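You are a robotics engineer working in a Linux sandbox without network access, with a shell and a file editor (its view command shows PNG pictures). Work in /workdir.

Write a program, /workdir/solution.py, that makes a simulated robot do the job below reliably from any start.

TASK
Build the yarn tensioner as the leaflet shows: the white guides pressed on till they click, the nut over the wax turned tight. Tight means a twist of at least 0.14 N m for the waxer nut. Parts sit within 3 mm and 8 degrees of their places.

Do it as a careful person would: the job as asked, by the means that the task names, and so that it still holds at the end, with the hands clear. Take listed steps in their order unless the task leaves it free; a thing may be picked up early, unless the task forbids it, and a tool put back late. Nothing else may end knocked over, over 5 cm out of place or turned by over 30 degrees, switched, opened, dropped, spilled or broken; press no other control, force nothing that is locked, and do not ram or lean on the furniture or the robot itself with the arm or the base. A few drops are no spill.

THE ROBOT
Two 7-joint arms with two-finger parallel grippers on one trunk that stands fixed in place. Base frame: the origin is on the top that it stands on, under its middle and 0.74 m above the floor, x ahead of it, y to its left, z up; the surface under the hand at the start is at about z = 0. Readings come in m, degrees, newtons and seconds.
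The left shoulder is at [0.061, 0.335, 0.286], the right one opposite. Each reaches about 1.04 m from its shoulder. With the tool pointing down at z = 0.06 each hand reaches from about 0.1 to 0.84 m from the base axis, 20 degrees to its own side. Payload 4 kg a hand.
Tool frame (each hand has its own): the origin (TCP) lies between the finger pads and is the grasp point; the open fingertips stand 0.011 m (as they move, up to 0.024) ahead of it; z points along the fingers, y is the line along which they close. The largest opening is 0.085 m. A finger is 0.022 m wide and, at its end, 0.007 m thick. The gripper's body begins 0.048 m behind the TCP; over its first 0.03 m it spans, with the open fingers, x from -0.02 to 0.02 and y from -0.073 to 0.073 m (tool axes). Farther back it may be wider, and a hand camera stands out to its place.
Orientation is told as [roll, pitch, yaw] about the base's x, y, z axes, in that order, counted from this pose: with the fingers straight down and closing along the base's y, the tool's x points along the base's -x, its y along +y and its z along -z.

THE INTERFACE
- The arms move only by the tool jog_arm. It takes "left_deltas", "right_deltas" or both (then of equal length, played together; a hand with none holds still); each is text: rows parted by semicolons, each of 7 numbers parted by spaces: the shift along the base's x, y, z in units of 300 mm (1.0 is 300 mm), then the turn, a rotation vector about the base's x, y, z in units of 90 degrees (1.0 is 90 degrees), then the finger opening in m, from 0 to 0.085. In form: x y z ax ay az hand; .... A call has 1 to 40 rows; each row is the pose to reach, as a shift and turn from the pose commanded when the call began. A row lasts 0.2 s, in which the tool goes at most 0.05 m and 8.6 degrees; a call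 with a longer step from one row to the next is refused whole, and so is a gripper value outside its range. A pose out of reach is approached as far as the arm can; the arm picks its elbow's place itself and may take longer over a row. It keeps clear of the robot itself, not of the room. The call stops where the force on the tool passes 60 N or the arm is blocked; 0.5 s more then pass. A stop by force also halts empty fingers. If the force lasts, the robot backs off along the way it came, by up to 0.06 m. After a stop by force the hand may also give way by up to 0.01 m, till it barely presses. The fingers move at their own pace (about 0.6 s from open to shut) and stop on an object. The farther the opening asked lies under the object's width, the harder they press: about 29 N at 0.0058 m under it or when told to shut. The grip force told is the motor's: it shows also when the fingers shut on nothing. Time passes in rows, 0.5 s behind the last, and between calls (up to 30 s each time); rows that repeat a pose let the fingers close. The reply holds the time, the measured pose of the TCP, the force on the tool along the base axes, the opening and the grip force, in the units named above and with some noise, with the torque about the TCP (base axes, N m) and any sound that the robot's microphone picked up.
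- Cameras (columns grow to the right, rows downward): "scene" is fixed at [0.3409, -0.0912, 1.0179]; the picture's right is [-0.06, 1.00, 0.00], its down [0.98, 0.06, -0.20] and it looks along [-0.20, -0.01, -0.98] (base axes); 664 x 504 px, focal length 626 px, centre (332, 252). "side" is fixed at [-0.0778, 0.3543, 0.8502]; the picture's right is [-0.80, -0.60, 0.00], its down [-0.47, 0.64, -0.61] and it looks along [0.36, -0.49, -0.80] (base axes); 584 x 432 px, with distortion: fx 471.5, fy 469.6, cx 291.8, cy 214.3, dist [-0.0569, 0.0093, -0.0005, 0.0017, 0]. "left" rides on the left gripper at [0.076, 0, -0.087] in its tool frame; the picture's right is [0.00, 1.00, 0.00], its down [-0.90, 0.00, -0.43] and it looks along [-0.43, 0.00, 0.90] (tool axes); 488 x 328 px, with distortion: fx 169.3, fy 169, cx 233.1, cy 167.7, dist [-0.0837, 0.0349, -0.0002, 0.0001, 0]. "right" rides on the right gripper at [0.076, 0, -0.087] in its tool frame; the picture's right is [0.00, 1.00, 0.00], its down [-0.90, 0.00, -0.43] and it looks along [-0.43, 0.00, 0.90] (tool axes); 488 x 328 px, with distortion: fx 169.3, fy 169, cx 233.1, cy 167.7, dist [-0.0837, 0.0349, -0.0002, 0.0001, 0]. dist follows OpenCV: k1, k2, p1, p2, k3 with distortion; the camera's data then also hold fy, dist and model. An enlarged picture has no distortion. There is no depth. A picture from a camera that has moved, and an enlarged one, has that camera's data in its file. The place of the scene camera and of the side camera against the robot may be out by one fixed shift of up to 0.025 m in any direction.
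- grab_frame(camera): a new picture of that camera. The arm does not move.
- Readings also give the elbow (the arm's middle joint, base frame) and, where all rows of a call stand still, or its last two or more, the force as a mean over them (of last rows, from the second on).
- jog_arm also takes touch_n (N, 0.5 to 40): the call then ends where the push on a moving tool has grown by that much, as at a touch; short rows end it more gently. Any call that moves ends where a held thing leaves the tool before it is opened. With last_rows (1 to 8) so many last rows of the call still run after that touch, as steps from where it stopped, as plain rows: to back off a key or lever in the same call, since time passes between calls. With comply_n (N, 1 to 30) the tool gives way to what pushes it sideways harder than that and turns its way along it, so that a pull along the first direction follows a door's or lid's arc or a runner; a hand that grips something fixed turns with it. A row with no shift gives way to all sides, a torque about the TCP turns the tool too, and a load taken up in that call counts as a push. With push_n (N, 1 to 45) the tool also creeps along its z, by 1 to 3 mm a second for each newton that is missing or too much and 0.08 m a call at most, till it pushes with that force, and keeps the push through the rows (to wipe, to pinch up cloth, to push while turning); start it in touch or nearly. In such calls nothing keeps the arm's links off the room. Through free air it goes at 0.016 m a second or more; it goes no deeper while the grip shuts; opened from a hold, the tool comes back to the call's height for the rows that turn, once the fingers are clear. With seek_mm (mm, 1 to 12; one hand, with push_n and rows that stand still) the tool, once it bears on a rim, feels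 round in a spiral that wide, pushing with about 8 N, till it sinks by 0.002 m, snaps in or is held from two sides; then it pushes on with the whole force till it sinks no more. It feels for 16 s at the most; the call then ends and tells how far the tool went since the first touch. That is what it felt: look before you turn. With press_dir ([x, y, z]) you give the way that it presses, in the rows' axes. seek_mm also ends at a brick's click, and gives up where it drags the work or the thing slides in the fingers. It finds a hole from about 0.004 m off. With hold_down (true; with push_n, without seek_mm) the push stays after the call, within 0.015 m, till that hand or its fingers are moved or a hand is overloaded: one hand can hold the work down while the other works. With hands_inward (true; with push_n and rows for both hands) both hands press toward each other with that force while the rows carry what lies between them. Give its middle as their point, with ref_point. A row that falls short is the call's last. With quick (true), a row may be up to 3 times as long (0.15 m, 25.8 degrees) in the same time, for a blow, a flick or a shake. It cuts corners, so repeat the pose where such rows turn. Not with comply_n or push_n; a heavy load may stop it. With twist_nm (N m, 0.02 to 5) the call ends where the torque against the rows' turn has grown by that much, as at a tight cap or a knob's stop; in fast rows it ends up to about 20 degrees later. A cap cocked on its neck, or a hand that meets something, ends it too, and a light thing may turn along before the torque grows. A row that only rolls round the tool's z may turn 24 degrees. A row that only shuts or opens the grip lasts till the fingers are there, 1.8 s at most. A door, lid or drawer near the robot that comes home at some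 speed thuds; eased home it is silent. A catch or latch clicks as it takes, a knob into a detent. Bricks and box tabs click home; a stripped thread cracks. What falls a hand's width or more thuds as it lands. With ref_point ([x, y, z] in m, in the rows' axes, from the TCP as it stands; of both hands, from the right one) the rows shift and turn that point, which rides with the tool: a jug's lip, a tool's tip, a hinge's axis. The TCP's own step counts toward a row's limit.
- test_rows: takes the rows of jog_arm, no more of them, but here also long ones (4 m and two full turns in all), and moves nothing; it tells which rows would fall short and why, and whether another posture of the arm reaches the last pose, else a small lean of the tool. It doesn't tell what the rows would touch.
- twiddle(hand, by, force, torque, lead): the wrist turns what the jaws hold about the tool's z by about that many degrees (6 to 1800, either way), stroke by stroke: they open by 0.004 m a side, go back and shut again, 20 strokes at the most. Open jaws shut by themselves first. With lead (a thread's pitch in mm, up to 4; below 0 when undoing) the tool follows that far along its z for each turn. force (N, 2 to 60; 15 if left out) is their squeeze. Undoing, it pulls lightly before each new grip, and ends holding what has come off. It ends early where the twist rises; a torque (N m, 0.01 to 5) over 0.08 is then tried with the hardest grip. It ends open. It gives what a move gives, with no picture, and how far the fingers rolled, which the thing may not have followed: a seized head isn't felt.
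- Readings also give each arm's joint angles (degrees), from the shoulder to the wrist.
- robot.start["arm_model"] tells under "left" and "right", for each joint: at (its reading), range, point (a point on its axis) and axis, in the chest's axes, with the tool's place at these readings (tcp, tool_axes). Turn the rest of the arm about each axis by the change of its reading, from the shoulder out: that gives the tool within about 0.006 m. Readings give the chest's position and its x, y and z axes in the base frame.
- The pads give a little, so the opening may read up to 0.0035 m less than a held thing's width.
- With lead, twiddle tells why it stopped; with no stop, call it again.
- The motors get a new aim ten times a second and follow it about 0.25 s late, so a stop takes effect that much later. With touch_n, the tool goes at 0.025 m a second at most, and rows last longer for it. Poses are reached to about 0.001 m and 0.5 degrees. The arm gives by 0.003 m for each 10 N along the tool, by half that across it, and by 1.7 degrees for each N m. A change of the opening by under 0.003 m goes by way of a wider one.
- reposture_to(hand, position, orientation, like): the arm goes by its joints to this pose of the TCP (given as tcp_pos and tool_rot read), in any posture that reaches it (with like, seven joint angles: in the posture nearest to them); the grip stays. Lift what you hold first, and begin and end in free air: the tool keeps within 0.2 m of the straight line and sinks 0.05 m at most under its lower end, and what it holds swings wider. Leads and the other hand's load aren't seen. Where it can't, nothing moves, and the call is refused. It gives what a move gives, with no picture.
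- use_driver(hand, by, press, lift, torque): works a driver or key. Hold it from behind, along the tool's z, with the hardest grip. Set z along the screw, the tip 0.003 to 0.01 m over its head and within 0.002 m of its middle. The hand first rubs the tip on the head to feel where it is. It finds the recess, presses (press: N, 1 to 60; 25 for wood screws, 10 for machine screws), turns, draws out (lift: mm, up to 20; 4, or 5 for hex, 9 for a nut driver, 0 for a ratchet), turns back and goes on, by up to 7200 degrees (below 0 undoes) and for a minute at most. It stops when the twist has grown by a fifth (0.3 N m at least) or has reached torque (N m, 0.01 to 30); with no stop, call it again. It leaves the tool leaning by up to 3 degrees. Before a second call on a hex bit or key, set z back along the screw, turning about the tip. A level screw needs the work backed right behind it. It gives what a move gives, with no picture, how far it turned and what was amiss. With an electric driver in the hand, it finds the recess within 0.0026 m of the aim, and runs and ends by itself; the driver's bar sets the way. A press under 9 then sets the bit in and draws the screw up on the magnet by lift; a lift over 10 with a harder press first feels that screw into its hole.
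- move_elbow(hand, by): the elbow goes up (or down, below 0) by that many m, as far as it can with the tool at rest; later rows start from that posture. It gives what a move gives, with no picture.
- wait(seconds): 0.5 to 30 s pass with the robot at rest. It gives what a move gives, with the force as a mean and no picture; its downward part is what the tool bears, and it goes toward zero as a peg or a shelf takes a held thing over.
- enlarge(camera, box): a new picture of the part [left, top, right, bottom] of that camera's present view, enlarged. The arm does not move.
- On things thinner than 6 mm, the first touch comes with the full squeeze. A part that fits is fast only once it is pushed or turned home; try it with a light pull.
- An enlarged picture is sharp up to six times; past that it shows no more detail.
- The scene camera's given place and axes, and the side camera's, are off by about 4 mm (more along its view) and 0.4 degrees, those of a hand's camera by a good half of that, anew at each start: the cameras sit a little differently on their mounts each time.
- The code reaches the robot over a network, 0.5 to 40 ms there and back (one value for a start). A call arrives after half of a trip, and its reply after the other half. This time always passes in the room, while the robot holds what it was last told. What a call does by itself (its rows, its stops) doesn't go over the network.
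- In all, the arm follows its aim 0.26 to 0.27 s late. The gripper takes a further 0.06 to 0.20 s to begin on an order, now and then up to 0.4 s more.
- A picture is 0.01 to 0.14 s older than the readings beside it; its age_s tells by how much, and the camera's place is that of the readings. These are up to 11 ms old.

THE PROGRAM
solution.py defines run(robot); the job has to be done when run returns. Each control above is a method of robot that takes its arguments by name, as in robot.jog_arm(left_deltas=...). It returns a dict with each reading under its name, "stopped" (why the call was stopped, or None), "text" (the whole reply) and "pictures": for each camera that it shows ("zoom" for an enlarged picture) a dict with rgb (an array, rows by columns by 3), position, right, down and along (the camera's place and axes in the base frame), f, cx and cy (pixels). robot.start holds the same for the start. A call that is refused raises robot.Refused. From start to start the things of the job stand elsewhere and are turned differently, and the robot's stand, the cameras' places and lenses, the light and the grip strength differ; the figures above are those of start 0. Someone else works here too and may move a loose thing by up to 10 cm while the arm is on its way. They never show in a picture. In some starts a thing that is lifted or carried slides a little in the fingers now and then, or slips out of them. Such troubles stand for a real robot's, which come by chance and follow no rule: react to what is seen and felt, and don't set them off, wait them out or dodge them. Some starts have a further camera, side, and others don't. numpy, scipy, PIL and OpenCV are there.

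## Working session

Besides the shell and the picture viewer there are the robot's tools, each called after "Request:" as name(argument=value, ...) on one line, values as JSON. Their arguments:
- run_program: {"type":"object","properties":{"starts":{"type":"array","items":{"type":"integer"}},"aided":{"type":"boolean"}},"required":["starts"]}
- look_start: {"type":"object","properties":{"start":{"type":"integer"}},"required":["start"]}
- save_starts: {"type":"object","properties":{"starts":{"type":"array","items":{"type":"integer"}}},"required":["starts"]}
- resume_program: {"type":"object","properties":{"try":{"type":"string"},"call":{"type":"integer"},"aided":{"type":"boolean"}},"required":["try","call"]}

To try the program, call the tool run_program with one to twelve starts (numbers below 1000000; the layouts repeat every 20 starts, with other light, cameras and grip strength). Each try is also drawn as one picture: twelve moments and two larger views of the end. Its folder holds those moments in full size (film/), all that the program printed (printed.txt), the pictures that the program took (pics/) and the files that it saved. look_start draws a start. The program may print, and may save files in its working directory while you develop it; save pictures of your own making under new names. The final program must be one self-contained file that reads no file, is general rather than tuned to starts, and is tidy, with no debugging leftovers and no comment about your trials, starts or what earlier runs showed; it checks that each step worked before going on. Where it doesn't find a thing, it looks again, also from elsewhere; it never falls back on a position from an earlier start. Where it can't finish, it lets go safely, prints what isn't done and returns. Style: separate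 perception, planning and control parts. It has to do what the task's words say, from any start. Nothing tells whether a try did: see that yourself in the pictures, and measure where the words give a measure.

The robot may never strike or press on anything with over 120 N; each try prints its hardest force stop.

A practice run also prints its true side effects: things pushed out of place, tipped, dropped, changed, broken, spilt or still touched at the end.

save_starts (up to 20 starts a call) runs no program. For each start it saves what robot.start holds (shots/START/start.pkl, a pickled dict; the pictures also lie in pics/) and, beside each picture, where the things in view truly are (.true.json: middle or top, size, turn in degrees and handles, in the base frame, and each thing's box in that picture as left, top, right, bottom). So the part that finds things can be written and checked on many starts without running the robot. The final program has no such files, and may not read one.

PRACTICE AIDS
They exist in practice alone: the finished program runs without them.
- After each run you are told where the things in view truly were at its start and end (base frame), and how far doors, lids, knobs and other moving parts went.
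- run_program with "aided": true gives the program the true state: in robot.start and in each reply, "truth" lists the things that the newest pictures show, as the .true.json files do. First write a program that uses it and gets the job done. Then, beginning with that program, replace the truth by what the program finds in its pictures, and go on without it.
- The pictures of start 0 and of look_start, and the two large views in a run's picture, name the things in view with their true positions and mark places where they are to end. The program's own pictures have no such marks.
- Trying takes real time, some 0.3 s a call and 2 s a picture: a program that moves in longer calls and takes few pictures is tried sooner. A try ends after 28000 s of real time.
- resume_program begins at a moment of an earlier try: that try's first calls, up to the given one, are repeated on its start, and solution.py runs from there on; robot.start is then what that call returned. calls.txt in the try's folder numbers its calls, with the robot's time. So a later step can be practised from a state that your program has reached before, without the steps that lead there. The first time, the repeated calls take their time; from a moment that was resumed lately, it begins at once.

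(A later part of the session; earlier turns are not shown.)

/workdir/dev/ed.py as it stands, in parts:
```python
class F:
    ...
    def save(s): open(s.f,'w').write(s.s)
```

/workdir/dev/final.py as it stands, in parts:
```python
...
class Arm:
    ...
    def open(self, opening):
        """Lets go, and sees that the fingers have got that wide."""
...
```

View /workdir/runs/020_start300/film.png

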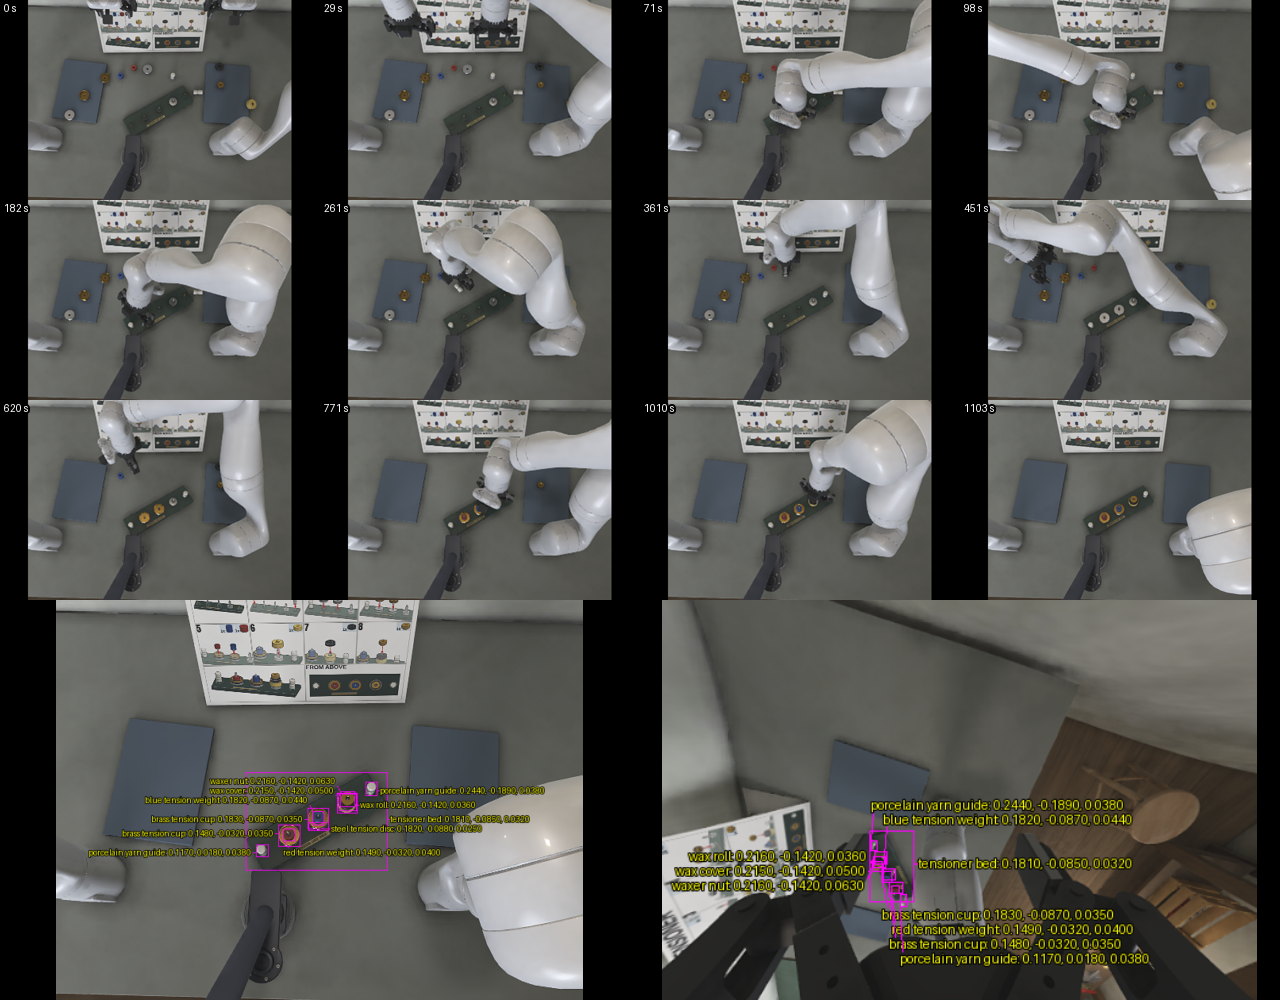

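Request:
run_program(starts=[312,313,314,315,316,317,318,319])

```text
start 312: the program ran to its end; ended at 1041 s after 567 calls; force stops 0; side effects: none; picture: runs/021_start312/film.png
truly, at the start (base frame, m): tensioner bed middle [0.227, -0.033, 0.032], turned -22.0 degrees; steel tension disc middle [0.188, 0.294, 0.011], turned -174.0 degrees; brass tension cup middle [0.162, 0.105, 0.005], turned -27.0 degrees; red tension weight middle [0.331, 0.097, 0.008], turned -168.0 degrees; steel tension disc middle [0.265, 0.112, 0.005], turned -150.0 degrees; brass tension cup middle [0.197, 0.378, 0.013], turned -173.0 degrees; blue tension weight middle [0.326, 0.151, 0.012], turned -76.0 degrees; wax roll middle [0.293, -0.43, 0.014], turned 113.0 degrees; wax cover middle [0.427, -0.124, 0.005], turned 165.0 degrees; porcelain yarn guide middle [0.375, -0.305, 0.027], turned -117.0 degrees; porcelain yarn guide middle [0.158, -0.254, 0.018], turned 48.0 degrees; waxer nut middle [0.317, -0.196, 0.008], turned 11.0 degrees; tensioner leaflet middle [0.59, -0.025, 0.133], turned -87.0 degrees; waxer parts board middle [0.325, -0.329, 0.005], turned -95.0 degrees; disc board middle [0.325, 0.305, 0.005], turned -81.0 degrees
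truly, at the end (base frame, m): tensioner bed middle [0.227, -0.033, 0.032], turned -22.0 degrees; steel tension disc middle [0.23, -0.034, 0.025], turned 150.0 degrees; brass tension cup middle [0.23, -0.034, 0.035], turned -163.0 degrees; red tension weight middle [0.17, -0.009, 0.04], turned 14.0 degrees; steel tension disc middle [0.169, -0.01, 0.025], turned 68.0 degrees; brass tension cup middle [0.17, -0.009, 0.035], turned 66.0 degrees; blue tension weight middle [0.23, -0.034, 0.044], turned -163.0 degrees; wax roll middle [0.289, -0.057, 0.036], turned 159.0 degrees; wax cover middle [0.29, -0.058, 0.05], turned 98.0 degrees; porcelain yarn guide middle [0.34, -0.078, 0.038], turned -159.0 degrees; porcelain yarn guide middle [0.115, 0.013, 0.038], turned 41.0 degrees; waxer nut middle [0.289, -0.058, 0.063], turned -81.0 degrees
Trouble with the brass cup on the middle post: the brass cup has left the right fingers.
Trouble with the red weight on the outer post: the red weight has left the right fingers.

start 313: the program ran to its end; ended at 1029 s after 581 calls; force stops 0; side effects: none; picture: runs/021_start313/film.png
truly, at the start (base frame, m): tensioner bed middle [0.314, -0.266, 0.032], turned -175.0 degrees; steel tension disc middle [0.336, -0.02, 0.011], turned 13.0 degrees; brass tension cup middle [0.47, -0.055, 0.005], turned 171.0 degrees; red tension weight middle [0.492, 0.235, 0.008], turned 79.0 degrees; steel tension disc middle [0.196, -0.148, 0.005], turned 63.0 degrees; brass tension cup middle [0.122, 0.061, 0.005], turned 35.0 degrees; blue tension weight middle [0.338, -0.171, 0.012], turned -143.0 degrees; wax roll middle [0.432, -0.378, 0.009], turned 35.0 degrees; wax cover middle [0.256, -0.391,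 0.005], turned 70.0 degrees; porcelain yarn guide middle [0.409, -0.176, 0.018], turned 98.0 degrees; porcelain yarn guide middle [0.5, -0.362, 0.018], turned -80.0 degrees; waxer nut middle [0.491, -0.44, 0.011], turned 24.0 degrees; disc board middle [0.365, 0.08, 0.005], turned -90.0 degrees; waxer parts board middle [0.355, -0.525, 0.005], turned -95.0 degrees; tensioner leaflet middle [0.64, -0.197, 0.133], turned -91.0 degrees
truly, at the end (base frame, m): tensioner bed middle [0.314, -0.265, 0.032], turned -175.0 degrees; steel tension disc middle [0.311, -0.266, 0.025], turned 110.0 degrees; brass tension cup middle [0.375, -0.26, 0.035], turned 115.0 degrees; red tension weight middle [0.375, -0.26, 0.04], turned 131.0 degrees; steel tension disc middle [0.376, -0.26, 0.025], turned 140.0 degrees; brass tension cup middle [0.311, -0.266, 0.035], turned 39.0 degrees; blue tension weight middle [0.311, -0.265, 0.044], turned 149.0 degrees; wax roll middle [0.247, -0.272, 0.036], turned -85.0 degrees; wax cover middle [0.247, -0.272, 0.05], turned 119.0 degrees; porcelain yarn guide middle [0.434, -0.255, 0.038], turned 26.0 degrees; porcelain yarn guide middle [0.192, -0.276, 0.038], turned 42.0 degrees; waxer nut middle [0.247, -0.271, 0.063], turned 27.0 degrees
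Trouble with the porcelain guide on the pin by the waxer: it cannot go to its seat as it is held.

start 314: the program ran to its end; ended at 829 s after 472 calls; force stops 0; side effects: none; picture: runs/021_start314/film.png
truly, at the start (base frame, m): tensioner bed middle [0.298, -0.17, 0.032], turned -91.0 degrees; steel tension disc middle [0.17, -0.062, 0.005], turned -178.0 degrees; brass tension cup middle [0.386, -0.116, 0.005], turned 64.0 degrees; red tension weight middle [0.422, 0.028, 0.017], turned 38.0 degrees; steel tension disc middle [0.39, -0.029, 0.005], turned -168.0 degrees; brass tension cup middle [0.42, -0.203, 0.005], turned 122.0 degrees; blue tension weight middle [0.443, -0.052, 0.012], turned 20.0 degrees; wax roll middle [0.539, -0.448, 0.009], turned -69.0 degrees; wax cover middle [0.184, -0.498, 0.014], turned 13.0 degrees; porcelain yarn guide middle [0.22, -0.232, 0.018], turned 96.0 degrees; porcelain yarn guide middle [0.488, -0.546, 0.018], turned 155.0 degrees; waxer nut middle [0.18, -0.285, 0.008], turned -103.0 degrees; tensioner leaflet middle [0.585, -0.16, 0.133], turned -90.0 degrees; waxer parts board middle [0.298, -0.446, 0.005], turned -98.0 degrees; disc board middle [0.316, 0.118, 0.005], turned -90.0 degrees
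truly, at the end (base frame, m): tensioner bed middle [0.299, -0.17, 0.032], turned -91.0 degrees; steel tension disc middle [0.299, -0.172, 0.025], turned -164.0 degrees; brass tension cup middle [0.299, -0.108, 0.035], turned 2.0 degrees; red tension weight middle [0.299, -0.108, 0.04], turned -118.0 degrees; steel tension disc middle [0.3, -0.108, 0.025], turned 88.0 degrees; brass tension cup middle [0.299, -0.173, 0.035], turned 1.0 degrees; blue tension weight middle [0.298, -0.173, 0.044], turned -128.0 degrees; wax roll middle [0.298, -0.236, 0.036], turned -1.0 degrees; wax cover middle [0.298, -0.237, 0.05], turned 28.0 degrees; porcelain yarn guide middle [0.3, -0.049, 0.038], turned 51.0 degrees; porcelain yarn guide middle [0.297, -0.292, 0.038], turned -56.0 degrees; waxer nut middle [0.298, -0.237, 0.063], turned 90.0 degrees

start 315: the program ran to its end; ended at 580 s after 313 calls; force stops 0; side effects: none; picture: runs/021_start315/film.png
truly, at the start (base frame, m): tensioner bed middle [0.209, 0.069, 0.032], turned 174.0 degrees; steel tension disc middle [0.175, 0.301, 0.005], turned 141.0 degrees; brass tension cup middle [0.306, 0.271, 0.005], turned 83.0 degrees; red tension weight middle [0.467, 0.082, 0.008], turned -6.0 degrees; steel tension disc middle [0.466, 0.442, 0.013], turned 173.0 degrees; brass tension cup middle [0.34, 0.167, 0.005], turned 127.0 degrees; blue tension weight middle [0.274, 0.158, 0.012], turned 30.0 degrees; wax roll middle [0.433, -0.144, 0.018], turned -120.0 degrees; wax cover middle [0.419, -0.252, 0.005], turned -58.0 degrees; porcelain yarn guide middle [0.307, -0.254, 0.018], turned 92.0 degrees; porcelain yarn guide middle [0.566, -0.088, 0.018], turned 164.0 degrees; waxer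 nut middle [0.459, -0.001, 0.011], turned -64.0 degrees; tensioner leaflet middle [0.628, 0.168, 0.133], turned -91.0 degrees; waxer parts board middle [0.365, -0.1, 0.005], turned -90.0 degrees; disc board middle [0.344, 0.48, 0.005], turned -104.0 degrees
truly, at the end (base frame, m): tensioner bed middle [0.209, 0.069, 0.032], turned 174.0 degrees; steel tension disc middle [0.122, 0.306, 0.005], turned 140.0 degrees; brass tension cup middle [0.306, 0.271, 0.005], turned 83.0 degrees; red tension weight middle [0.467, 0.082, 0.008], turned -6.0 degrees; steel tension disc middle [0.466, 0.442, 0.013], turned 173.0 degrees; brass tension cup middle [0.34, 0.167, 0.005], turned 127.0 degrees; blue tension weight middle [0.274, 0.158, 0.012], turned 30.0 degrees; wax roll middle [0.433, -0.144, 0.018], turned -120.0 degrees; wax cover middle [0.419, -0.252, 0.005], turned -58.0 degrees; porcelain yarn guide middle [0.087, 0.081, 0.038], turned 101.0 degrees; porcelain yarn guide middle [0.329, 0.057, 0.038], turned 129.0 degrees; waxer nut middle [0.459, -0.001, 0.011], turned -64.0 degrees
Trouble with the steel disc on the outer post: the right fingers did not get the steel disc.
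Trouble with the steel disc on the outer post: no hand can take it where it lies.
Trouble with the steel disc on the outer post: no hand can take it where it lies.
Trouble with the steel disc on the outer post: no hand can take it where it lies.
Trouble with the steel disc on the outer post: no hand can take it where it lies.
Trouble with the steel disc on the outer post: no hand can take it where it lies.
Trouble with the steel disc on the outer post: no hand can take it where it lies.
Trouble with the steel disc on the outer post: no hand can take it where it lies.
Trouble with the steel disc on the outer post: no hand can take it where it lies.
Trouble with the steel disc on the outer post: no hand can take it where it lies.
Trouble with the steel disc on the outer post: no hand can take it where it lies.
Trouble with the steel disc on the outer post: no hand can take it where it lies.
Giving up: the steel disc on the outer post did not go on in 12 tries.
Not done: the steel disc on the outer post.
Not done: the steel disc on the middle post.
Not done: the brass cup on the outer post.
Not done: the brass cup on the middle post.
Not done: the red weight on the outer post.
Not done: the blue weight on the middle post.
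Not done: the wax roll on the square post.
Not done: the wax cover on the square post.
Not done: the waxer nut on the waxer's stud.

start 316: the program ran to its end; ended at 1027 s after 536 calls; force stops 0; side effects: none; picture: runs/021_start316/film.png
truly, at the start (base frame, m): tensioner bed middle [0.306, -0.005, 0.032], turned -86.0 degrees; steel tension disc middle [0.4, 0.342, 0.011], turned 82.0 degrees; brass tension cup middle [0.453, 0.256, 0.005], turned 44.0 degrees; red tension weight middle [0.104, 0.053, 0.008], turned -76.0 degrees; steel tension disc middle [0.205, 0.081, 0.005], turned -148.0 degrees; brass tension cup middle [0.223, 0.188, 0.013], turned -48.0 degrees; blue tension weight middle [0.032, 0.192, 0.012], turned -110.0 degrees; wax roll middle [0.203, -0.089, 0.009], turned 16.0 degrees; wax cover middle [0.175, -0.231, 0.014], turned -22.0 degrees; porcelain yarn guide middle [0.009, -0.216, 0.018], turned -101.0 degrees; porcelain yarn guide middle [0.288, -0.304, 0.027], turned 98.0 degrees; waxer nut middle [0.077, -0.246, 0.008], turned -46.0 degrees; tensioner leaflet middle [0.535, -0.01, 0.133], turned -90.0 degrees; waxer parts board middle [0.273, -0.29, 0.005], turned -95.0 degrees; disc board middle [0.265, 0.28, 0.005], turned -90.0 degrees
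truly, at the end (base frame, m): tensioner bed middle [0.306, -0.005, 0.032], turned -86.0 degrees; steel tension disc middle [0.306, -0.007, 0.025], turned -5.0 degrees; brass tension cup middle [0.306, -0.007, 0.035], turned -131.0 degrees; red tension weight middle [0.302, 0.057, 0.04], turned -179.0 degrees; steel tension disc middle [0.302, 0.057, 0.025], turned 170.0 degrees; brass tension cup middle [0.302, 0.057, 0.035], turned -47.0 degrees; blue tension weight middle [0.306, -0.008, 0.044], turned -138.0 degrees; wax roll middle [0.311, -0.072, 0.036], turned -86.0 degrees; wax cover middle [0.311, -0.071, 0.05], turned 118.0 degrees; porcelain yarn guide middle [0.315, -0.127, 0.038], turned -67.0 degrees; porcelain yarn guide middle [0.298, 0.116, 0.038], turned 26.0 degrees; waxer nut middle [0.311, -0.072, 0.063], turned 82.0 degrees
Trouble with the blue weight on the middle post: the right fingers did not get the blue weight.

start 317: the program ran to its end; ended at 1369 s after 696 calls; force stops 0; side effects: none; picture: runs/021_start317/film.png
truly, at the start (base frame, m): tensioner bed middle [0.198, -0.053, 0.032], turned -180.0 degrees; steel tension disc middle [0.487, 0.373, 0.01], turned -46.0 degrees; brass tension cup middle [0.146, 0.43, 0.005], turned 138.0 degrees; red tension weight middle [0.353, 0.353, 0.017], turned 148.0 degrees; steel tension disc middle [0.274, 0.5, 0.005], turned -66.0 degrees; brass tension cup middle [0.235, 0.345, 0.014], turned 5.0 degrees; blue tension weight middle [0.315, 0.148, 0.012], turned 103.0 degrees; wax roll middle [0.191, 0.048, 0.009], turned -14.0 degrees; wax cover middle [0.378, -0.306, 0.014], turned 1.0 degrees; porcelain yarn guide middle [0.383, -0.123, 0.009], turned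 -6.0 degrees; porcelain yarn guide middle [0.44, -0.069, 0.018], turned 77.0 degrees; waxer nut middle [0.13, -0.162, 0.008], turned -160.0 degrees; waxer parts board middle [0.34, -0.229, 0.005], turned -94.0 degrees; tensioner leaflet middle [0.584, 0.056, 0.133], turned -90.0 degrees; disc board middle [0.336, 0.307, 0.005], turned -96.0 degrees
truly, at the end (base frame, m): tensioner bed middle [0.259, -0.045, 0.032], turned -180.0 degrees; steel tension disc middle [0.256, -0.045, 0.025], turned 150.0 degrees; brass tension cup middle [0.255, -0.045, 0.035], turned -72.0 degrees; red tension weight middle [0.321, -0.045, 0.04], turned 25.0 degrees; steel tension disc middle [0.321, -0.045, 0.025], turned 85.0 degrees; brass tension cup middle [0.32, -0.044, 0.035], turned 38.0 degrees; blue tension weight middle [0.256, -0.045, 0.044], turned -50.0 degrees; wax roll middle [0.192, -0.045, 0.036], turned 180.0 degrees; wax cover middle [0.192, -0.045, 0.05], turned 1.0 degrees; porcelain yarn guide middle [0.137, -0.046, 0.038], turned 45.0 degrees; porcelain yarn guide middle [0.38, -0.044, 0.038], turned 92.0 degrees; waxer nut middle [0.192, -0.045, 0.063], turned 133.0 degrees
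Trouble with the porcelain guide on the pin by the outer post: the bed was not where it had been seen.

start 318: the program ran to its end; ended at 1053 s after 558 calls; force stops 0; side effects: none; picture: runs/021_start318/film.png
truly, at the start (base frame, m): tensioner bed middle [0.379, -0.03, 0.032], turned 32.0 degrees; steel tension disc middle [0.171, 0.204, 0.005], turned -71.0 degrees; brass tension cup middle [0.541, 0.365, 0.005], turned 95.0 degrees; red tension weight middle [0.435, 0.16, 0.008], turned -93.0 degrees; steel tension disc middle [0.211, 0.137, 0.005], turned -110.0 degrees; brass tension cup middle [0.301, 0.297, 0.014], turned 36.0 degrees; blue tension weight middle [0.348, 0.188, 0.012], turned 11.0 degrees; wax roll middle [0.133, 0.014, 0.009], turned 110.0 degrees; wax cover middle [0.149, -0.115, 0.005], turned 58.0 degrees; porcelain yarn guide middle [0.294, -0.368, 0.009], turned 2.0 degrees; porcelain yarn guide middle [0.542, -0.241, 0.018], turned -64.0 degrees; waxer nut middle [0.589, -0.253, 0.008], turned -31.0 degrees; waxer parts board middle [0.365, -0.25, 0.005], turned -90.0 degrees; tensioner leaflet middle [0.635, 0.04, 0.133], turned -90.0 degrees; disc board middle [0.339, 0.356, 0.005], turned -82.0 degrees
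truly, at the end (base frame, m): tensioner bed middle [0.38, -0.03, 0.032], turned 32.0 degrees; steel tension disc middle [0.383, -0.028, 0.025], turned -24.0 degrees; brass tension cup middle [0.383, -0.028, 0.035], turned 105.0 degrees; red tension weight middle [0.327, -0.063, 0.04], turned -21.0 degrees; steel tension disc middle [0.327, -0.063, 0.025], turned 176.0 degrees; brass tension cup middle [0.327, -0.063, 0.035], turned -21.0 degrees; blue tension weight middle [0.383, -0.029, 0.044], turned -15.0 degrees; wax roll middle [0.437, 0.005, 0.036], turned 122.0 degrees; wax cover middle [0.437, 0.005, 0.05], turned 136.0 degrees; porcelain yarn guide middle [0.277, -0.094, 0.038], turned -1.0 degrees; porcelain yarn guide middle [0.484, 0.035, 0.038], turned 38.0 degrees; waxer nut middle [0.437, 0.006, 0.063], turned -110.0 degrees
Trouble with the brass cup on the middle post: the brass cup has left the left fingers.
Trouble with the red weight on the outer post: the left fingers did not get the red weight.

start 319: the program ran to its end; ended at 919 s after 493 calls; force stops 0; side effects: none; picture: runs/021_start319/film.png
truly, at the start (base frame, m): tensioner bed middle [0.176, -0.135, 0.032], turned -3.0 degrees; steel tension disc middle [0.368, 0.06, 0.005], turned 46.0 degrees; brass tension cup middle [0.386, 0.381, 0.013], turned -18.0 degrees; red tension weight middle [0.455, 0.036, 0.008], turned 72.0 degrees; steel tension disc middle [0.323, 0.287, 0.014], turned 141.0 degrees; brass tension cup middle [0.473, 0.195, 0.014], turned 24.0 degrees; blue tension weight middle [0.27, 0.063, 0.012], turned -78.0 degrees; wax roll middle [0.301, -0.224, 0.018], turned -64.0 degrees; wax cover middle [0.439, -0.186, 0.005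], turned -63.0 degrees; porcelain yarn guide middle [0.254, -0.366, 0.027], turned -46.0 degrees; porcelain yarn guide middle [0.48, -0.062, 0.018], turned -142.0 degrees; waxer nut middle [0.42, -0.068, 0.008], turned -6.0 degrees; tensioner leaflet middle [0.635, -0.01, 0.133], turned -90.0 degrees; waxer parts board middle [0.352, -0.303, 0.005], turned -95.0 degrees; disc board middle [0.36, 0.289, 0.005], turned -95.0 degrees
truly, at the end (base frame, m): tensioner bed middle [0.176, -0.135, 0.032], turned -3.0 degrees; steel tension disc middle [0.114, -0.131, 0.025], turned -48.0 degrees; brass tension cup middle [0.179, -0.135, 0.035], turned -123.0 degrees; red tension weight middle [0.114, -0.132, 0.04], turned -48.0 degrees; steel tension disc middle [0.178, -0.135, 0.025], turned 108.0 degrees; brass tension cup middle [0.114, -0.131, 0.035], turned -37.0 degrees; blue tension weight middle [0.179, -0.135, 0.044], turned -61.0 degrees; wax roll middle [0.242, -0.138, 0.036], turned -93.0 degrees; wax cover middle [0.243, -0.138, 0.05], turned -3.0 degrees; porcelain yarn guide middle [0.055, -0.128, 0.038], turned 56.0 degrees; porcelain yarn guide middle [0.298, -0.141, 0.038], turned -101.0 degrees; waxer nut middle [0.243, -0.138, 0.063], turned -102.0 degrees
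```

View /workdir/runs/021_start315/film.png

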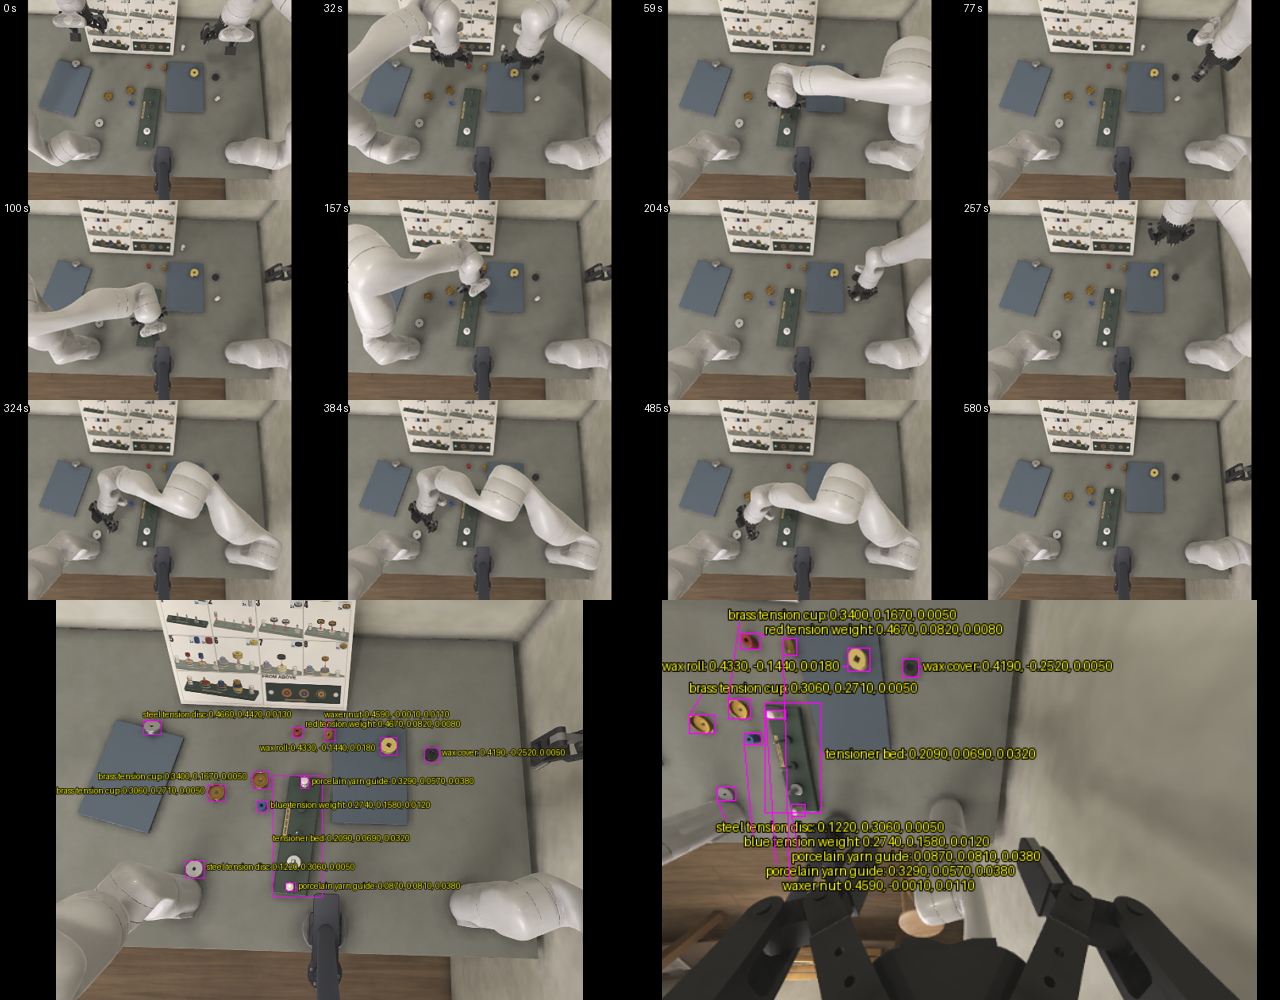

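```bash
cd /workdir; ls runs/021_start315/pics | wc -l; ls runs/021_start315/pics | sed -n 1,400p | tr '\n' ' ' | cut -c1-3000; echo; sed -n 140,200p runs/021_start315/calls.txt | tr '\n' ';'; ls tmp | tr '\n' ' '; cat dev/z_dev.py
```

```text
192
000_left.json 000_left.png 000_right.json 000_right.png 000_scene.json 000_scene.png 000_side.json 000_side.png 001_zoom.json 001_zoom.png 002_zoom.json 002_zoom.png 010_zoom.json 010_zoom.png 011_zoom.json 011_zoom.png 013_zoom.json 013_zoom.png 014_zoom.json 014_zoom.png 017_zoom.json 017_zoom.png 018_zoom.json 018_zoom.png 020_zoom.json 020_zoom.png 021_zoom.json 021_zoom.png 023_zoom.json 023_zoom.png 024_zoom.json 024_zoom.png 027_zoom.json 027_zoom.png 028_zoom.json 028_zoom.png 031_zoom.json 031_zoom.png 032_zoom.json 032_zoom.png 034_zoom.json 034_zoom.png 035_zoom.json 035_zoom.png 037_zoom.json 037_zoom.png 038_zoom.json 038_zoom.png 042_zoom.json 042_zoom.png 043_zoom.json 043_zoom.png 045_zoom.json 045_zoom.png 046_zoom.json 046_zoom.png 049_zoom.json 049_zoom.png 050_zoom.json 050_zoom.png 054_zoom.json 054_zoom.png 055_zoom.json 055_zoom.png 059_zoom.json 059_zoom.png 060_zoom.json 060_zoom.png 064_zoom.json 064_zoom.png 065_zoom.json 065_zoom.png 077_zoom.json 077_zoom.png 078_zoom.json 078_zoom.png 082_zoom.json 082_zoom.png 083_zoom.json 083_zoom.png 087_zoom.json 087_zoom.png 088_zoom.json 088_zoom.png 094_zoom.json 094_zoom.png 098_zoom.json 098_zoom.png 100_zoom.json 100_zoom.png 108_zoom.json 108_zoom.png 111_zoom.json 111_zoom.png 113_zoom.json 113_zoom.png 114_zoom.json 114_zoom.png 125_zoom.json 125_zoom.png 126_zoom.json 126_zoom.png 133_zoom.json 133_zoom.png 137_zoom.json 137_zoom.png 139_zoom.json 139_zoom.png 147_zoom.json 147_zoom.png 149_zoom.json 149_zoom.png 151_zoom.json 151_zoom.png 152_zoom.json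 152_zoom.png 164_zoom.json 164_zoom.png 165_zoom.json 165_zoom.png 169_zoom.json 169_zoom.png 174_zoom.json 174_zoom.png 176_zoom.json 176_zoom.png 187_zoom.json 187_zoom.png 189_zoom.json 189_zoom.png 191_zoom.json 191_zoom.png 202_zoom.json 202_zoom.png 207_zoom.json 207_zoom.png 214_zoom.json 214_zoom.png 220_zoom.json 220_zoom.png 222_zoom.json 222_zoom.png 226_zoom.json 226_zoom.png 231_zoom.json 231_zoom.png 236_zoom.json 236_zoom.png 244_zoom.json 244_zoom.png 249_zoom.json 249_zoom.png 256_zoom.json 256_zoom.png 261_zoom.json 261_zoom.png 270_zoom.json 270_zoom.png 275_zoom.json 275_zoom.png 283_zoom.json 283_zoom.png 288_zoom.json 288_zoom.png 290_zoom.json 290_zoom.png 295_zoom.json 295_zoom.png 299_zoom.json 299_zoom.png 304_zoom.json 304_zoom.png 307_zoom.json 307_zoom.png 312_zoom.json 312_zoom.png 316_zoom.json 316_zoom.png 322_zoom.json 322_zoom.png 328_zoom.json 328_zoom.png 333_zoom.json 333_zoom.png 336_zoom.json 336_zoom.png 340_zoom.json 340_zoom.png 344_zoom.json 344_zoom.png 349_zoom.json 349_zoom.png 

140 228.3 s enlarge;141 231.5 s jog_arm;142 233.2 s jog_arm;143 235.3 s jog_arm;144 235.3 s enlarge;145 237.6 s jog_arm;146 240.7 s jog_arm;147 241.7 s jog_arm;148 241.7 s enlarge;149 243.8 s jog_arm;150 243.8 s enlarge;151 245.0 s jog_arm;152 246.3 s jog_arm;153 248.8 s jog_arm;154 249.8 s jog_arm;155 250.7 s jog_arm;156 253.2 s jog_arm;157 257.1 s jog_arm;158 259.4 s jog_arm;159 262.4 s jog_arm;160 262.4 s enlarge;161 265.6 s jog_arm;162 265.6 s enlarge;163 270.6 s jog_arm;164 270.6 s enlarge;165 279.9 s jog_arm;166 281.0 s jog_arm;167 281.9 s jog_arm;168 283.1 s jog_arm;169 286.0 s jog_arm;170 287.8 s jog_arm;171 289.9 s jog_arm;172 291.1 s move_elbow;173 291.1 s enlarge;174 293.4 s jog_arm;175 294.9 s jog_arm;176 296.7 s jog_arm;177 299.8 s jog_arm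;178 299.8 s enlarge;179 305.8 s jog_arm;180 307.5 s jog_arm;181 310.8 s jog_arm;182 312.6 s jog_arm;183 315.3 s jog_arm;184 315.3 s enlarge;185 317.5 s jog_arm;186 319.1 s jog_arm;187 320.8 s jog_arm;188 323.9 s jog_arm;189 324.0 s enlarge;190 326.7 s jog_arm;191 326.7 s enlarge;192 330.2 s jog_arm;193 331.9 s jog_arm;194 334.3 s jog_arm;195 334.3 s enlarge;196 341.8 s jog_arm;197 343.5 s jog_arm;198 345.0 s jog_arm;199 345.0 s enlarge;200 347.2 s jog_arm;a.png b.png cal.pkl cal2.pkl close_013_start41.pkl close_013_start43.pkl close_013_start44.pkl close_013_start45.pkl close_013_start48.pkl close_013_start50.pkl close_013_start52.pkl close_013_start53.pkl close_013_start54.pkl close_013_start55.pkl close_013_start56.pkl close_013_start59.pkl closelab.py col0.pkl col1.pkl dev_bak1 dev_bak2 dev_bak3 dev_bak4 dev_bak5 dev_bak6 dev_bak7 e1.py e2.py e3.py e4.py e5.py f101.txt f103.txt f110.txt f117.txt held_011_start20.pkl held_011_start22.pkl held_011_start27.pkl held_011_start29.pkl held_011_start31.pkl held_011_start36.pkl held_011_start37.pkl held_011_start38.pkl label.pkl lint.py moves.pkl nutexp.py o0.txt o1 o1.txt o2 o2.txt prof r_0.1.txt r_0.3.txt replay.txt resume.txt snap.py starts.pkl sum.sh sw.npy t1.py t10.py t11.py t12.py t13.py t14.py t15.py t16.py t17.py t18.py t19.py t2.py t20.py t21.py t22.py t23.py t3.py t30.py t31.py t32.py t33.py t34.py t35.py t36.py t37.py t38.py t39.py t4.py t40.py t41.py t42.py t43.py t44.py t45.py t46.py t47.py t48.py t49.py t5.py t50.py t51.py t52.py t53.py t54.py t55.py t56.py t57.py t6.py t60.py t61.py t62.py t63.py t64.py t65.py t66.py t67.py t68.py t69.py t7.py t70.py t71.py t72.py t73.py t74.py t75.py t76.py t77.py t78.py t79.py t8.py t80.py t81.py t82.py t83.py t84.py t85.py t86.py t87.py t9.py v1.py 

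# ---- development wrapper ----
import pickle as _pk, time as _tm, traceback as _tb, builtins as _bi
np.set_printoptions(precision=2, suppress=True, linewidth=200)
_T0 = _tm.time(); _LOG = []; _F = [None]; _J = [None]; _DEPTH = [0]
def _say(*a):
    t = _J[0].link.readings['time_s'] if _J[0] else 0
    _bi.print(f"{t:6.1f} #{len(_LOG):<4d}" + ' ' * _DEPTH[0], *a, file=_F[0], flush=True)
def _s(x):
    if isinstance(x, Pose):
        return f"<{(x.p*1e3).round(1)} z{x.axis} x{np.degrees(np.arctan2(x.R[1,0],x.R[0,0])):.1f}>"
    if isinstance(x, Part): return f"{x.kind.name}{_s(x.pose)}c{x.credibility:.2f}"
    if isinstance(x, Fit): return f"fit{_s(x.pose)}s{x.score:.2f}"
    if isinstance(x, Transfer): return f"T({x.hand} p{angle_between(x.load.pose.inverse().axis,-UP):.0f}{' END' if x.load.endwise else ''} g{_s(x.grasp)} o{x.opening*1e3:.0f} goal{_s(x.goal)} c{x.cost:.1f})"
    if isinstance(x, (Seat,)): return str(x)
    if isinstance(x, np.ndarray): return str((x*1e3).round(1))
    if isinstance(x, (list, tuple)) and len(x) and isinstance(x[0], Pose): return '[' + ' '.join(_s(y) for y in x[:2]) + ']'
    if isinstance(x, (bool, int, str, type(None))): return str(x)
    if isinstance(x, float): return f'{x:.4f}'
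    return ''
def _wrap(owner, name, enter=False):
    f = owner[name] if isinstance(owner, dict) else getattr(owner, name)
    def g(*a, **k):
        if enter: _say('>', name, *[_s(x) for x in a]); _DEPTH[0] += 1
        t = _tm.process_time()
        try: r = f(*a, **k)
        except Mishap as e:
            _say('!', name, e); raise
        finally: _DEPTH[0] -= enter
        dt = _tm.process_time() - t
        if not enter or _s(r) not in ('', 'None'): _say('=', name, _s(r), f'({dt:.0f}s)' if dt > 3 else '')
        if name == 'find_parts': _say('  loose', *['\n              ' + _s(p) for p in a[1].loose], '\n   doubt', [_s(p) for p in r[:4]])
        if name == 'calibrate': _say('  mount', a[0].arm.mount.error * 1e3, np.sqrt(np.diag(np.linalg.inv(a[0].arm.mount.information))) * 1e3)
        return r
    if isinstance(owner, dict): owner[name] = g
    else: setattr(owner, name, g)
for _n in 'find_leaflet find_boards find_bed find_parts fit_bed fit_again fit_held find_on_post plan_fitting plan_relay'.split(): _wrap(globals(), _n)
for _n in 'fill calibrate look_closely search search_bench pick lift set_down thread lower press_home screw_tight start_nut check recover inspect relay put_aside stroke'.split():
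    if hasattr(Job, _n): _wrap(Job, _n, True)
for _n in 'twist is_held_down'.split(): _wrap(Arm, _n)
class _Hybrid:
    def __init__(s, robot):
        d, n = open('/workdir/tmp/resume.txt').read().split()
        s.start, log = _pk.load(open(f'/workdir/runs/{d}/calls.pkl', 'rb')); s._log = log[:int(n)]; s._r = robot; s.Refused = robot.Refused
    def __getattr__(s, name):
        if not s._log: return getattr(s._r, name)
        def call(**k):
            n, kk, r = s._log.pop(0)
            assert n == name, ('diverged', len(_LOG), n, name)
            if isinstance(r, str): raise s.Refused(r)
            r = dict(r); r['pictures'] = {c: {**p, 'rgb': cv2.imdecode(p['rgb'], 1)} for c, p in r['pictures'].items()}
            return r
        return call
class _Spy:
    def __init__(s, robot): s._r = robot; s.start = robot.start; s.Refused = robot.Refused
    def __getattr__(s, name):
        def call(**k):
            if _STRESS and _tm.time() - _T0 > 3300: raise TimeoutError('real time is up')
            try: r = getattr(s._r, name)(**k)
            except s.Refused as e:
                _LOG.append((name, k, str(e))); raise
            q = dict(r); q['pictures'] = {c: {**p, 'rgb': cv2.imencode('.png', p['rgb'])[1]} for c, p in r.get('pictures', {}).items()}
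            _LOG.append((name, k, q))
            h = k.get('hand') or next((h for h in HANDS if h + '_deltas' in k), None)
            extra = {a: b for a, b in k.items() if a.endswith('_n') or a.endswith('_nm')}
            if h and (r.get('stopped') or r.get('heard') or extra or name == 'reposture_to' or 'short' in r['text']):
                _say('   .', name, extra, np.array(r[h + '_tcp_pos']) * 1e3, 'F', r[h + '_ft_force'], 'M', r[h + '_moment'], 'R', r[h + '_tool_rot'], r.get(h + '_mean force', ''), 'w', r[h + '_gripper_width'], r[h + '_grip_force'], (r.get('stopped') or '')[:110], r.get('heard') or '', r['text'][r['text'].find('short') - 60:][:200] if 'short' in r['text'] else '')
            elif r.get('heard'): _say('   . heard', r['heard'])
            return r
        return call
_init = Job.__init__
def _i(self, robot): _init(self, robot); _J[0] = self
Job.__init__ = _i
_go = Job.go
def _g(self, goal):
    _go(self, goal); e = self.arm.posture_error()
    if e[1] > 40: _say('   posture', self.arm.hand, e, self.arm.reading('joint angles'), self.planner.joints([self.arm.aim]))
Job.go = _g
_STRESS = globals().get('_STRESS', 0)
_thread = Job.thread; _dropped = set()
def _t(self, seat):
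    arm = self.arm
    rng = np.random.default_rng([int(self.link.robot.start['left_tcp_pos'][0] * 1e4), int(abs(self.link.robot.start['right_tcp_pos'][1]) * 1e4), STEPS.index(seat)])
    if seat not in _dropped and rng.random() < _STRESS:
        _dropped.add(seat)
        found = self.planner.fitting(seat, arm.load, SLACK)
        path = found and self.planner.route(arm.aim, above(seat.travel + SIGHTING)(found[0]), arm.width, arm.load)
        if path:
            k = int(rng.random() * len(path)); arm.follow(path[:k + 1])
            for _ in range(20):
                goal = Pose(arm.aim.p + UP * .01, turn(heading(rng.random() * 360), rng.uniform(0, 60)) @ arm.aim.R)
                way = between(arm.aim, goal, .02)
                if np.isfinite(self.planner.strain(way)).all() and self.planner.room_for(way, arm.width + .014, self.scene.obstacles(), arm.load).min() > .008:
                    arm.follow(way); break
            _say('DROP', seat, _s(arm.aim))
            arm.open(arm.width + .014); arm.dropped_at = arm.pose.p
            raise Mishap('dropped on purpose')
    return _thread(self, seat)
if _STRESS == 2:
    def _upset(self, seat):
        for _ in range(3):
            try:
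                part = self.locate(seat)
                up, side, down = resting_places(self.scene, part.kind, part.pose.p)
                if part.pose.axis[2] < -.9 or (part.kind.reversible and part.pose.axis[2] < .2): break
                def ok(rest): return plan_moving(self.planners, Part(part.kind, rest), [(down[1:3], bool)], self.arm.hand)
                tr = plan_moving(self.planners, part, [(down, bool), (side, bool if part.kind.reversible else ok)], self.arm.hand)
                if not tr: break
                self.pick(tr); self.lift(); self.set_down(self.way_to_rest([tr.goal @ tr.load.pose]) or tr.goal)
            except Mishap as e:
                print('upset:', e); self.recover()
        _say('UPSET', seat)
    def _b(self):
        self.get_bearings()
        plan = ([2, 4, 6], [8, 9, 10], [0, 3, 5, 7])[int(self.link.robot.start['left_tcp_pos'][0] * 1e4) % 3]
        for i in plan:
            if i != 5: _upset(self, STEPS[i])
            self.fill(STEPS[i])
    Job.build = _b
elif _STRESS:
    Job.thread = _t
    def _b(self):
        self.get_bearings(); bad = set()
        for seat in STEPS:
            if seat.x in bad: continue
            try: self.fill(seat)
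            except Mishap as e: print('FAILED', e); bad.add(seat.x)
        _say('inspect', [str(s) for s in self.inspect()])
    Job.build = _b
_run = run
def run(robot, log='log.txt'):
    _F[0] = open(log, 'w'); t0 = _tm.time()
    if robot.start['time_s'] > 1: robot = _Hybrid(robot)
    try: _run(_Spy(robot))
    except Exception: _say(_tb.format_exc()); _bi.print(_tb.format_exc()[-300:])
    finally:
        _bi.print('built', len(_J[0].scene.built), 'real', round(_tm.time() - t0), 'cpu', round(_tm.process_time()))
        if log == 'log.txt': _pk.dump((robot.start, _LOG), open('calls.pkl', 'wb'))
```

Request:
save_starts(starts=[315])

```text
shots/315: start.pkl, pics/000_scene.true.json, pics/000_right.true.json, pics/000_left.true.json, pics/000_side.true.json
```

```bash
cd /workdir && cp -r dev tmp/dev_bak8 && cp solution.py tmp/solution_020.py && ls -t tmp/t*.py | head -8; for f in $(grep -l "plan_relay" tmp/t*.py | xargs ls -t | head -3); do echo "=== $f"; cat $f; done; nproc
```

```text
tmp/t87.py
tmp/t86.py
tmp/t85.py
tmp/t84.py
tmp/t78.py
tmp/t83.py
tmp/t82.py
tmp/t81.py
=== tmp/t67.py
"""offline: awkwardly lying parts -> chain of relays.  usage: seed0 n"""
__name__='x'
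exec(open('tmp/t19.py').read())
del SETS; SETS={}
def random_case(seed):
    rng=np.random.default_rng(seed); s=seed%20
    sc,pl=truth_scene(s); i=int(rng.choice([0,1,2,3,4,5,2,4,6,7,8,9,10,10])); seat=STEPS[i]; k=seat.kind
    for q in STEPS[:i+1]:
        c=[p for p in sc.loose if p.kind is q.kind]
        if c: sc.loose.remove(c[0])
    sc.built=list(STEPS[:i])
    stance=rng.choice(['flip','flip','side']) if not k.reversible else 'side'
    if k is GUIDE: stance=rng.choice(['flip','side'])
    while True:
        p=(sc.bed@seat.pose).p*[1,1,0]+np.r_[rng.normal(0,.11,2),0]
        P=sc.resting(k,Pose(p,FLIP.R if stance=='flip' else frame_about(heading(rng.random()*360),UP)))
        part=Part(k,P)
        if p[0]>.08 and clearance(sc.obstacles(),part.skin[None])[0]>-2*MM and plausibility(part,sc)>.85: break
    sc.loose.append(part); return sc,pl,seat,part,stance
for seed in range(int(sys.argv[1]),int(sys.argv[1])+int(sys.argv[2])):
    sc,pl,seat,part,stance=random_case(seed); active='right'; out=[f'{seed} {NK[seat.kind]} {stance} {(part.pose.p*1e3).round()}']
    for n in range(5):
        t1=time.time(); tr=plan_fitting(pl,part,seat,active)
        if tr: out.append(f'FIT {tr.hand[0]} p{angle_between(tr.load.pose.inverse().axis,-UP):.0f} c{tr.cost:.1f} {time.time()-t1:.0f}s'); break
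        tr=plan_relay(pl,part,seat,active)
        if not tr: out.append(f'FAIL {time.time()-t1:.0f}s'); break
        active=tr.hand; P=sc.resting(seat.kind,tr.goal@tr.load.pose)
        out.append(f"{tr.hand[0]}{'E' if tr.load.endwise else ''} p{angle_between(tr.load.pose.inverse().axis,-UP):.0f} t{angle_between((part.pose@tr.grasp).axis,-UP):.0f}/{angle_between(tr.goal.axis,-UP):.0f}->{tilt_of(P):.0f} {time.time()-t1:.0f}s")
        sc.loose.remove(part); part=Part(seat.kind,Pose(P.p,frame_about(P.axis,UP if abs(P.axis[2])<.9 else None))); sc.loose.append(part)
    else: out.append('LOOP')
    print(' | '.join(out),flush=True)
=== tmp/t19.py
import os; os.environ['PARTS']='a_geometry b_shapes b_parts d_view d_find c_kin e_plan'
exec(open('/workdir/dev/lab.py').read())
import json
def truth_scene(s):
    T=json.load(open(glob.glob(f'shots/{s}/pics/*scene.true.json')[0])); T=T if isinstance(T,list) else T['things']
    if s in SETS: T=pickle.load(open(SETS[s],'rb'))[1]
    for t in T: t['kind']=kind_of(t['name'])
    sc=scene_of(T)
    for t in T:
        if t['kind'] not in KN: continue
        k=KN[t['kind']]; c=np.array(t['centre'])
        if t['tilt']==0: P=Pose(c,turn(UP,t['yaw']))
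        else:
            Ps=[Pose(c,frame_about(turn(UP,a)@turn([0,1,0],t['tilt'])@UP)) for a in range(0,360,10)]
            P=min(Ps,key=lambda P:abs(sc.resting(k,P).p[2]-c[2]))
            if t['tilt']==90: P=Pose(c,frame_about(heading(t['yaw']+AZ)))
            if s in SETS:
                V,_,M=load(s)
                for h in HANDS: learn_bench_colour([v for v in V if v.hand==h and v.tag=='survey'])
                vs=[v for v in V if v.tag==t['name'] and np.linalg.norm(v.X-t['centre'])<.002] or [v for v in V if v.tag=='survey']
                e=examine(c,vs,sc,[k],3)
                if e: P=Pose(c,e.pose.R)
                if t['tilt']>60: print('  lying',s,t['kind'],c,P.axis,t['yaw'],e and round(e.credibility,2),[b.local(c) for b in sc.boards])
        sc.loose.append(Part(k,P))
    st=pickle.load(open(f'shots/{s}/start.pkl','rb'))
    K={h:Kinematics(st['arm_model'][h],st['chest position']) for h in HANDS}
    import types; return sc,planners_for({h:types.SimpleNamespace(kinematics=K[h],hindrances=[]) for h in HANDS},sc)
AZ=0
if __name__=='__main__':
  for s in map(int,sys.argv[1:]):
    sc,pl=truth_scene(s); active='right'; out=[]; t0=time.time()
    for seat in STEPS:
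        c=[p for p in sc.loose if p.kind is seat.kind]
        if not c: out.append('none'); sc.built.append(seat); continue
        part=min(c,key=lambda p:np.linalg.norm(p.pose.p-(sc.bed@seat.pose).p)); t1=time.time()
        tr=plan_fitting(pl,part,seat,active); tag=''
        if not tr: tr=plan_relay(pl,part,seat,active); tag='RELAY'
        if tr:
            active=tr.hand; P=pl[active]; g=part.pose@tr.grasp; w=part.kind.width
            r1=P.route(P.park,before(HOVER)(g),tr.opening); sc.loose.remove(part)
            r2=P.route(g.shifted(UP*LIFT),tr.goal.shifted(UP*(seat.travel+SIGHTING)),w,tr.load)
            out.append('' if tr.cost<3 and r1 and r2 and not tag else f"{tag}{NK[seat.kind]}:{active[0]} {tr.cost:.1f}"+(f" p{angle_between(tr.grasp.axis,-UP):.0f}" if angle_between(tr.grasp.axis,-UP)>1 else '')+('' if r1 else ' NOROUTE1')+('' if r2 else ' NOROUTE2')+(f' {time.time()-t1:.0f}s' if time.time()-t1>5 else ''))
        else: out.append(f'FAIL {NK[seat.kind]} {part.pose.p} {tilt_of(part.pose):.0f} {time.time()-t1:.0f}s'); sc.loose.remove(part)
        sc.built.append(seat)
    print(s,round(time.time()-t0),' | '.join(o for o in out if o),flush=True)
=== tmp/t22.py
import sys; A=sys.argv[1:]; sys.argv=sys.argv[:1]
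exec(open('tmp/t20.py').read())
def explain(P,start,goal,opening,load):
    obstacles=P.scene.obstacles(); ends=P.room_for([start,goal],opening,obstacles,load)
    print('  start',start.p,start.axis,P.joints([start]).round(),'goal',goal.p,goal.axis,P.joints([goal]).round(),ends*1e3)
    outward=np.sign(P.kinematics.shoulder[1])
    detours=[Pose(np.array([0.33, outward * y, 0.3]), facing(0)) for y in (0.3, 0.1)]
    for detour,height in product([[]]+[[d] for d in detours[1:]],(0.1,.2,.34)):
        raised=[pose.shifted(UP*max(height-pose.p[2],0)) for pose in (start,goal)]
        stops=P.joints([start,raised[0],*detour,raised[1],goal])
        if np.isnan(stops).any(): print('   nan',height); continue
        path=[start]+[p for a,b in zip(stops,stops[1:]) for p in P._leg(a,b,.025)]
        r=P.room_for(path,opening,obstacles,load); i=np.argmin(r)
        print('   ',len(detour),height,len(path),i,round(r[i]*1e3,1),why(P,path[i],opening,obstacles),np.isnan(P.joints(path)).any(), (r[:12]*1e3).round(),(r[-12:]*1e3).round())
for s in map(int,A):
    sc,pl=truth_scene(s); active='right'
    for seat in STEPS:
        c=[p for p in sc.loose if p.kind is seat.kind]
        if not c: sc.built.append(seat); continue
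        part=min(c,key=lambda p:np.linalg.norm(p.pose.p-(sc.bed@seat.pose).p))
        tr=plan_fitting(pl,part,seat,active) or plan_relay(pl,part,seat,active)
        active=tr.hand; P=pl[active]; g=part.pose@tr.grasp; w=part.kind.width
        if not P.route(P.park,before(HOVER)(g),tr.opening): print(s,seat,active,'R1'); explain(P,P.park,before(HOVER)(g),tr.opening,None)
        sc.loose.remove(part); a=(g.shifted(UP*LIFT),tr.goal.shifted(UP*(seat.travel+SIGHTING)),w,Part(part.kind,tr.grasp.inverse()))
        if not P.route(*a): print(s,seat,active,'R2'); explain(P,*a)
        sc.built.append(seat)
2
```

```bash
cd /workdir && python - <<'E'
from PIL import Image
import glob
names=['174','176','187','189','191','202','207','214','220']
ims=[Image.open(f'runs/021_start315/pics/{n}_zoom.png').convert('RGB').resize((420,282)) for n in names]
W=Image.new('RGB',(1260,846))
for i,im in enumerate(ims): W.paste(im,(420*(i%3),282*(i//3)))
W.save('tmp/a.png')
E
```

```text
(no output)
```

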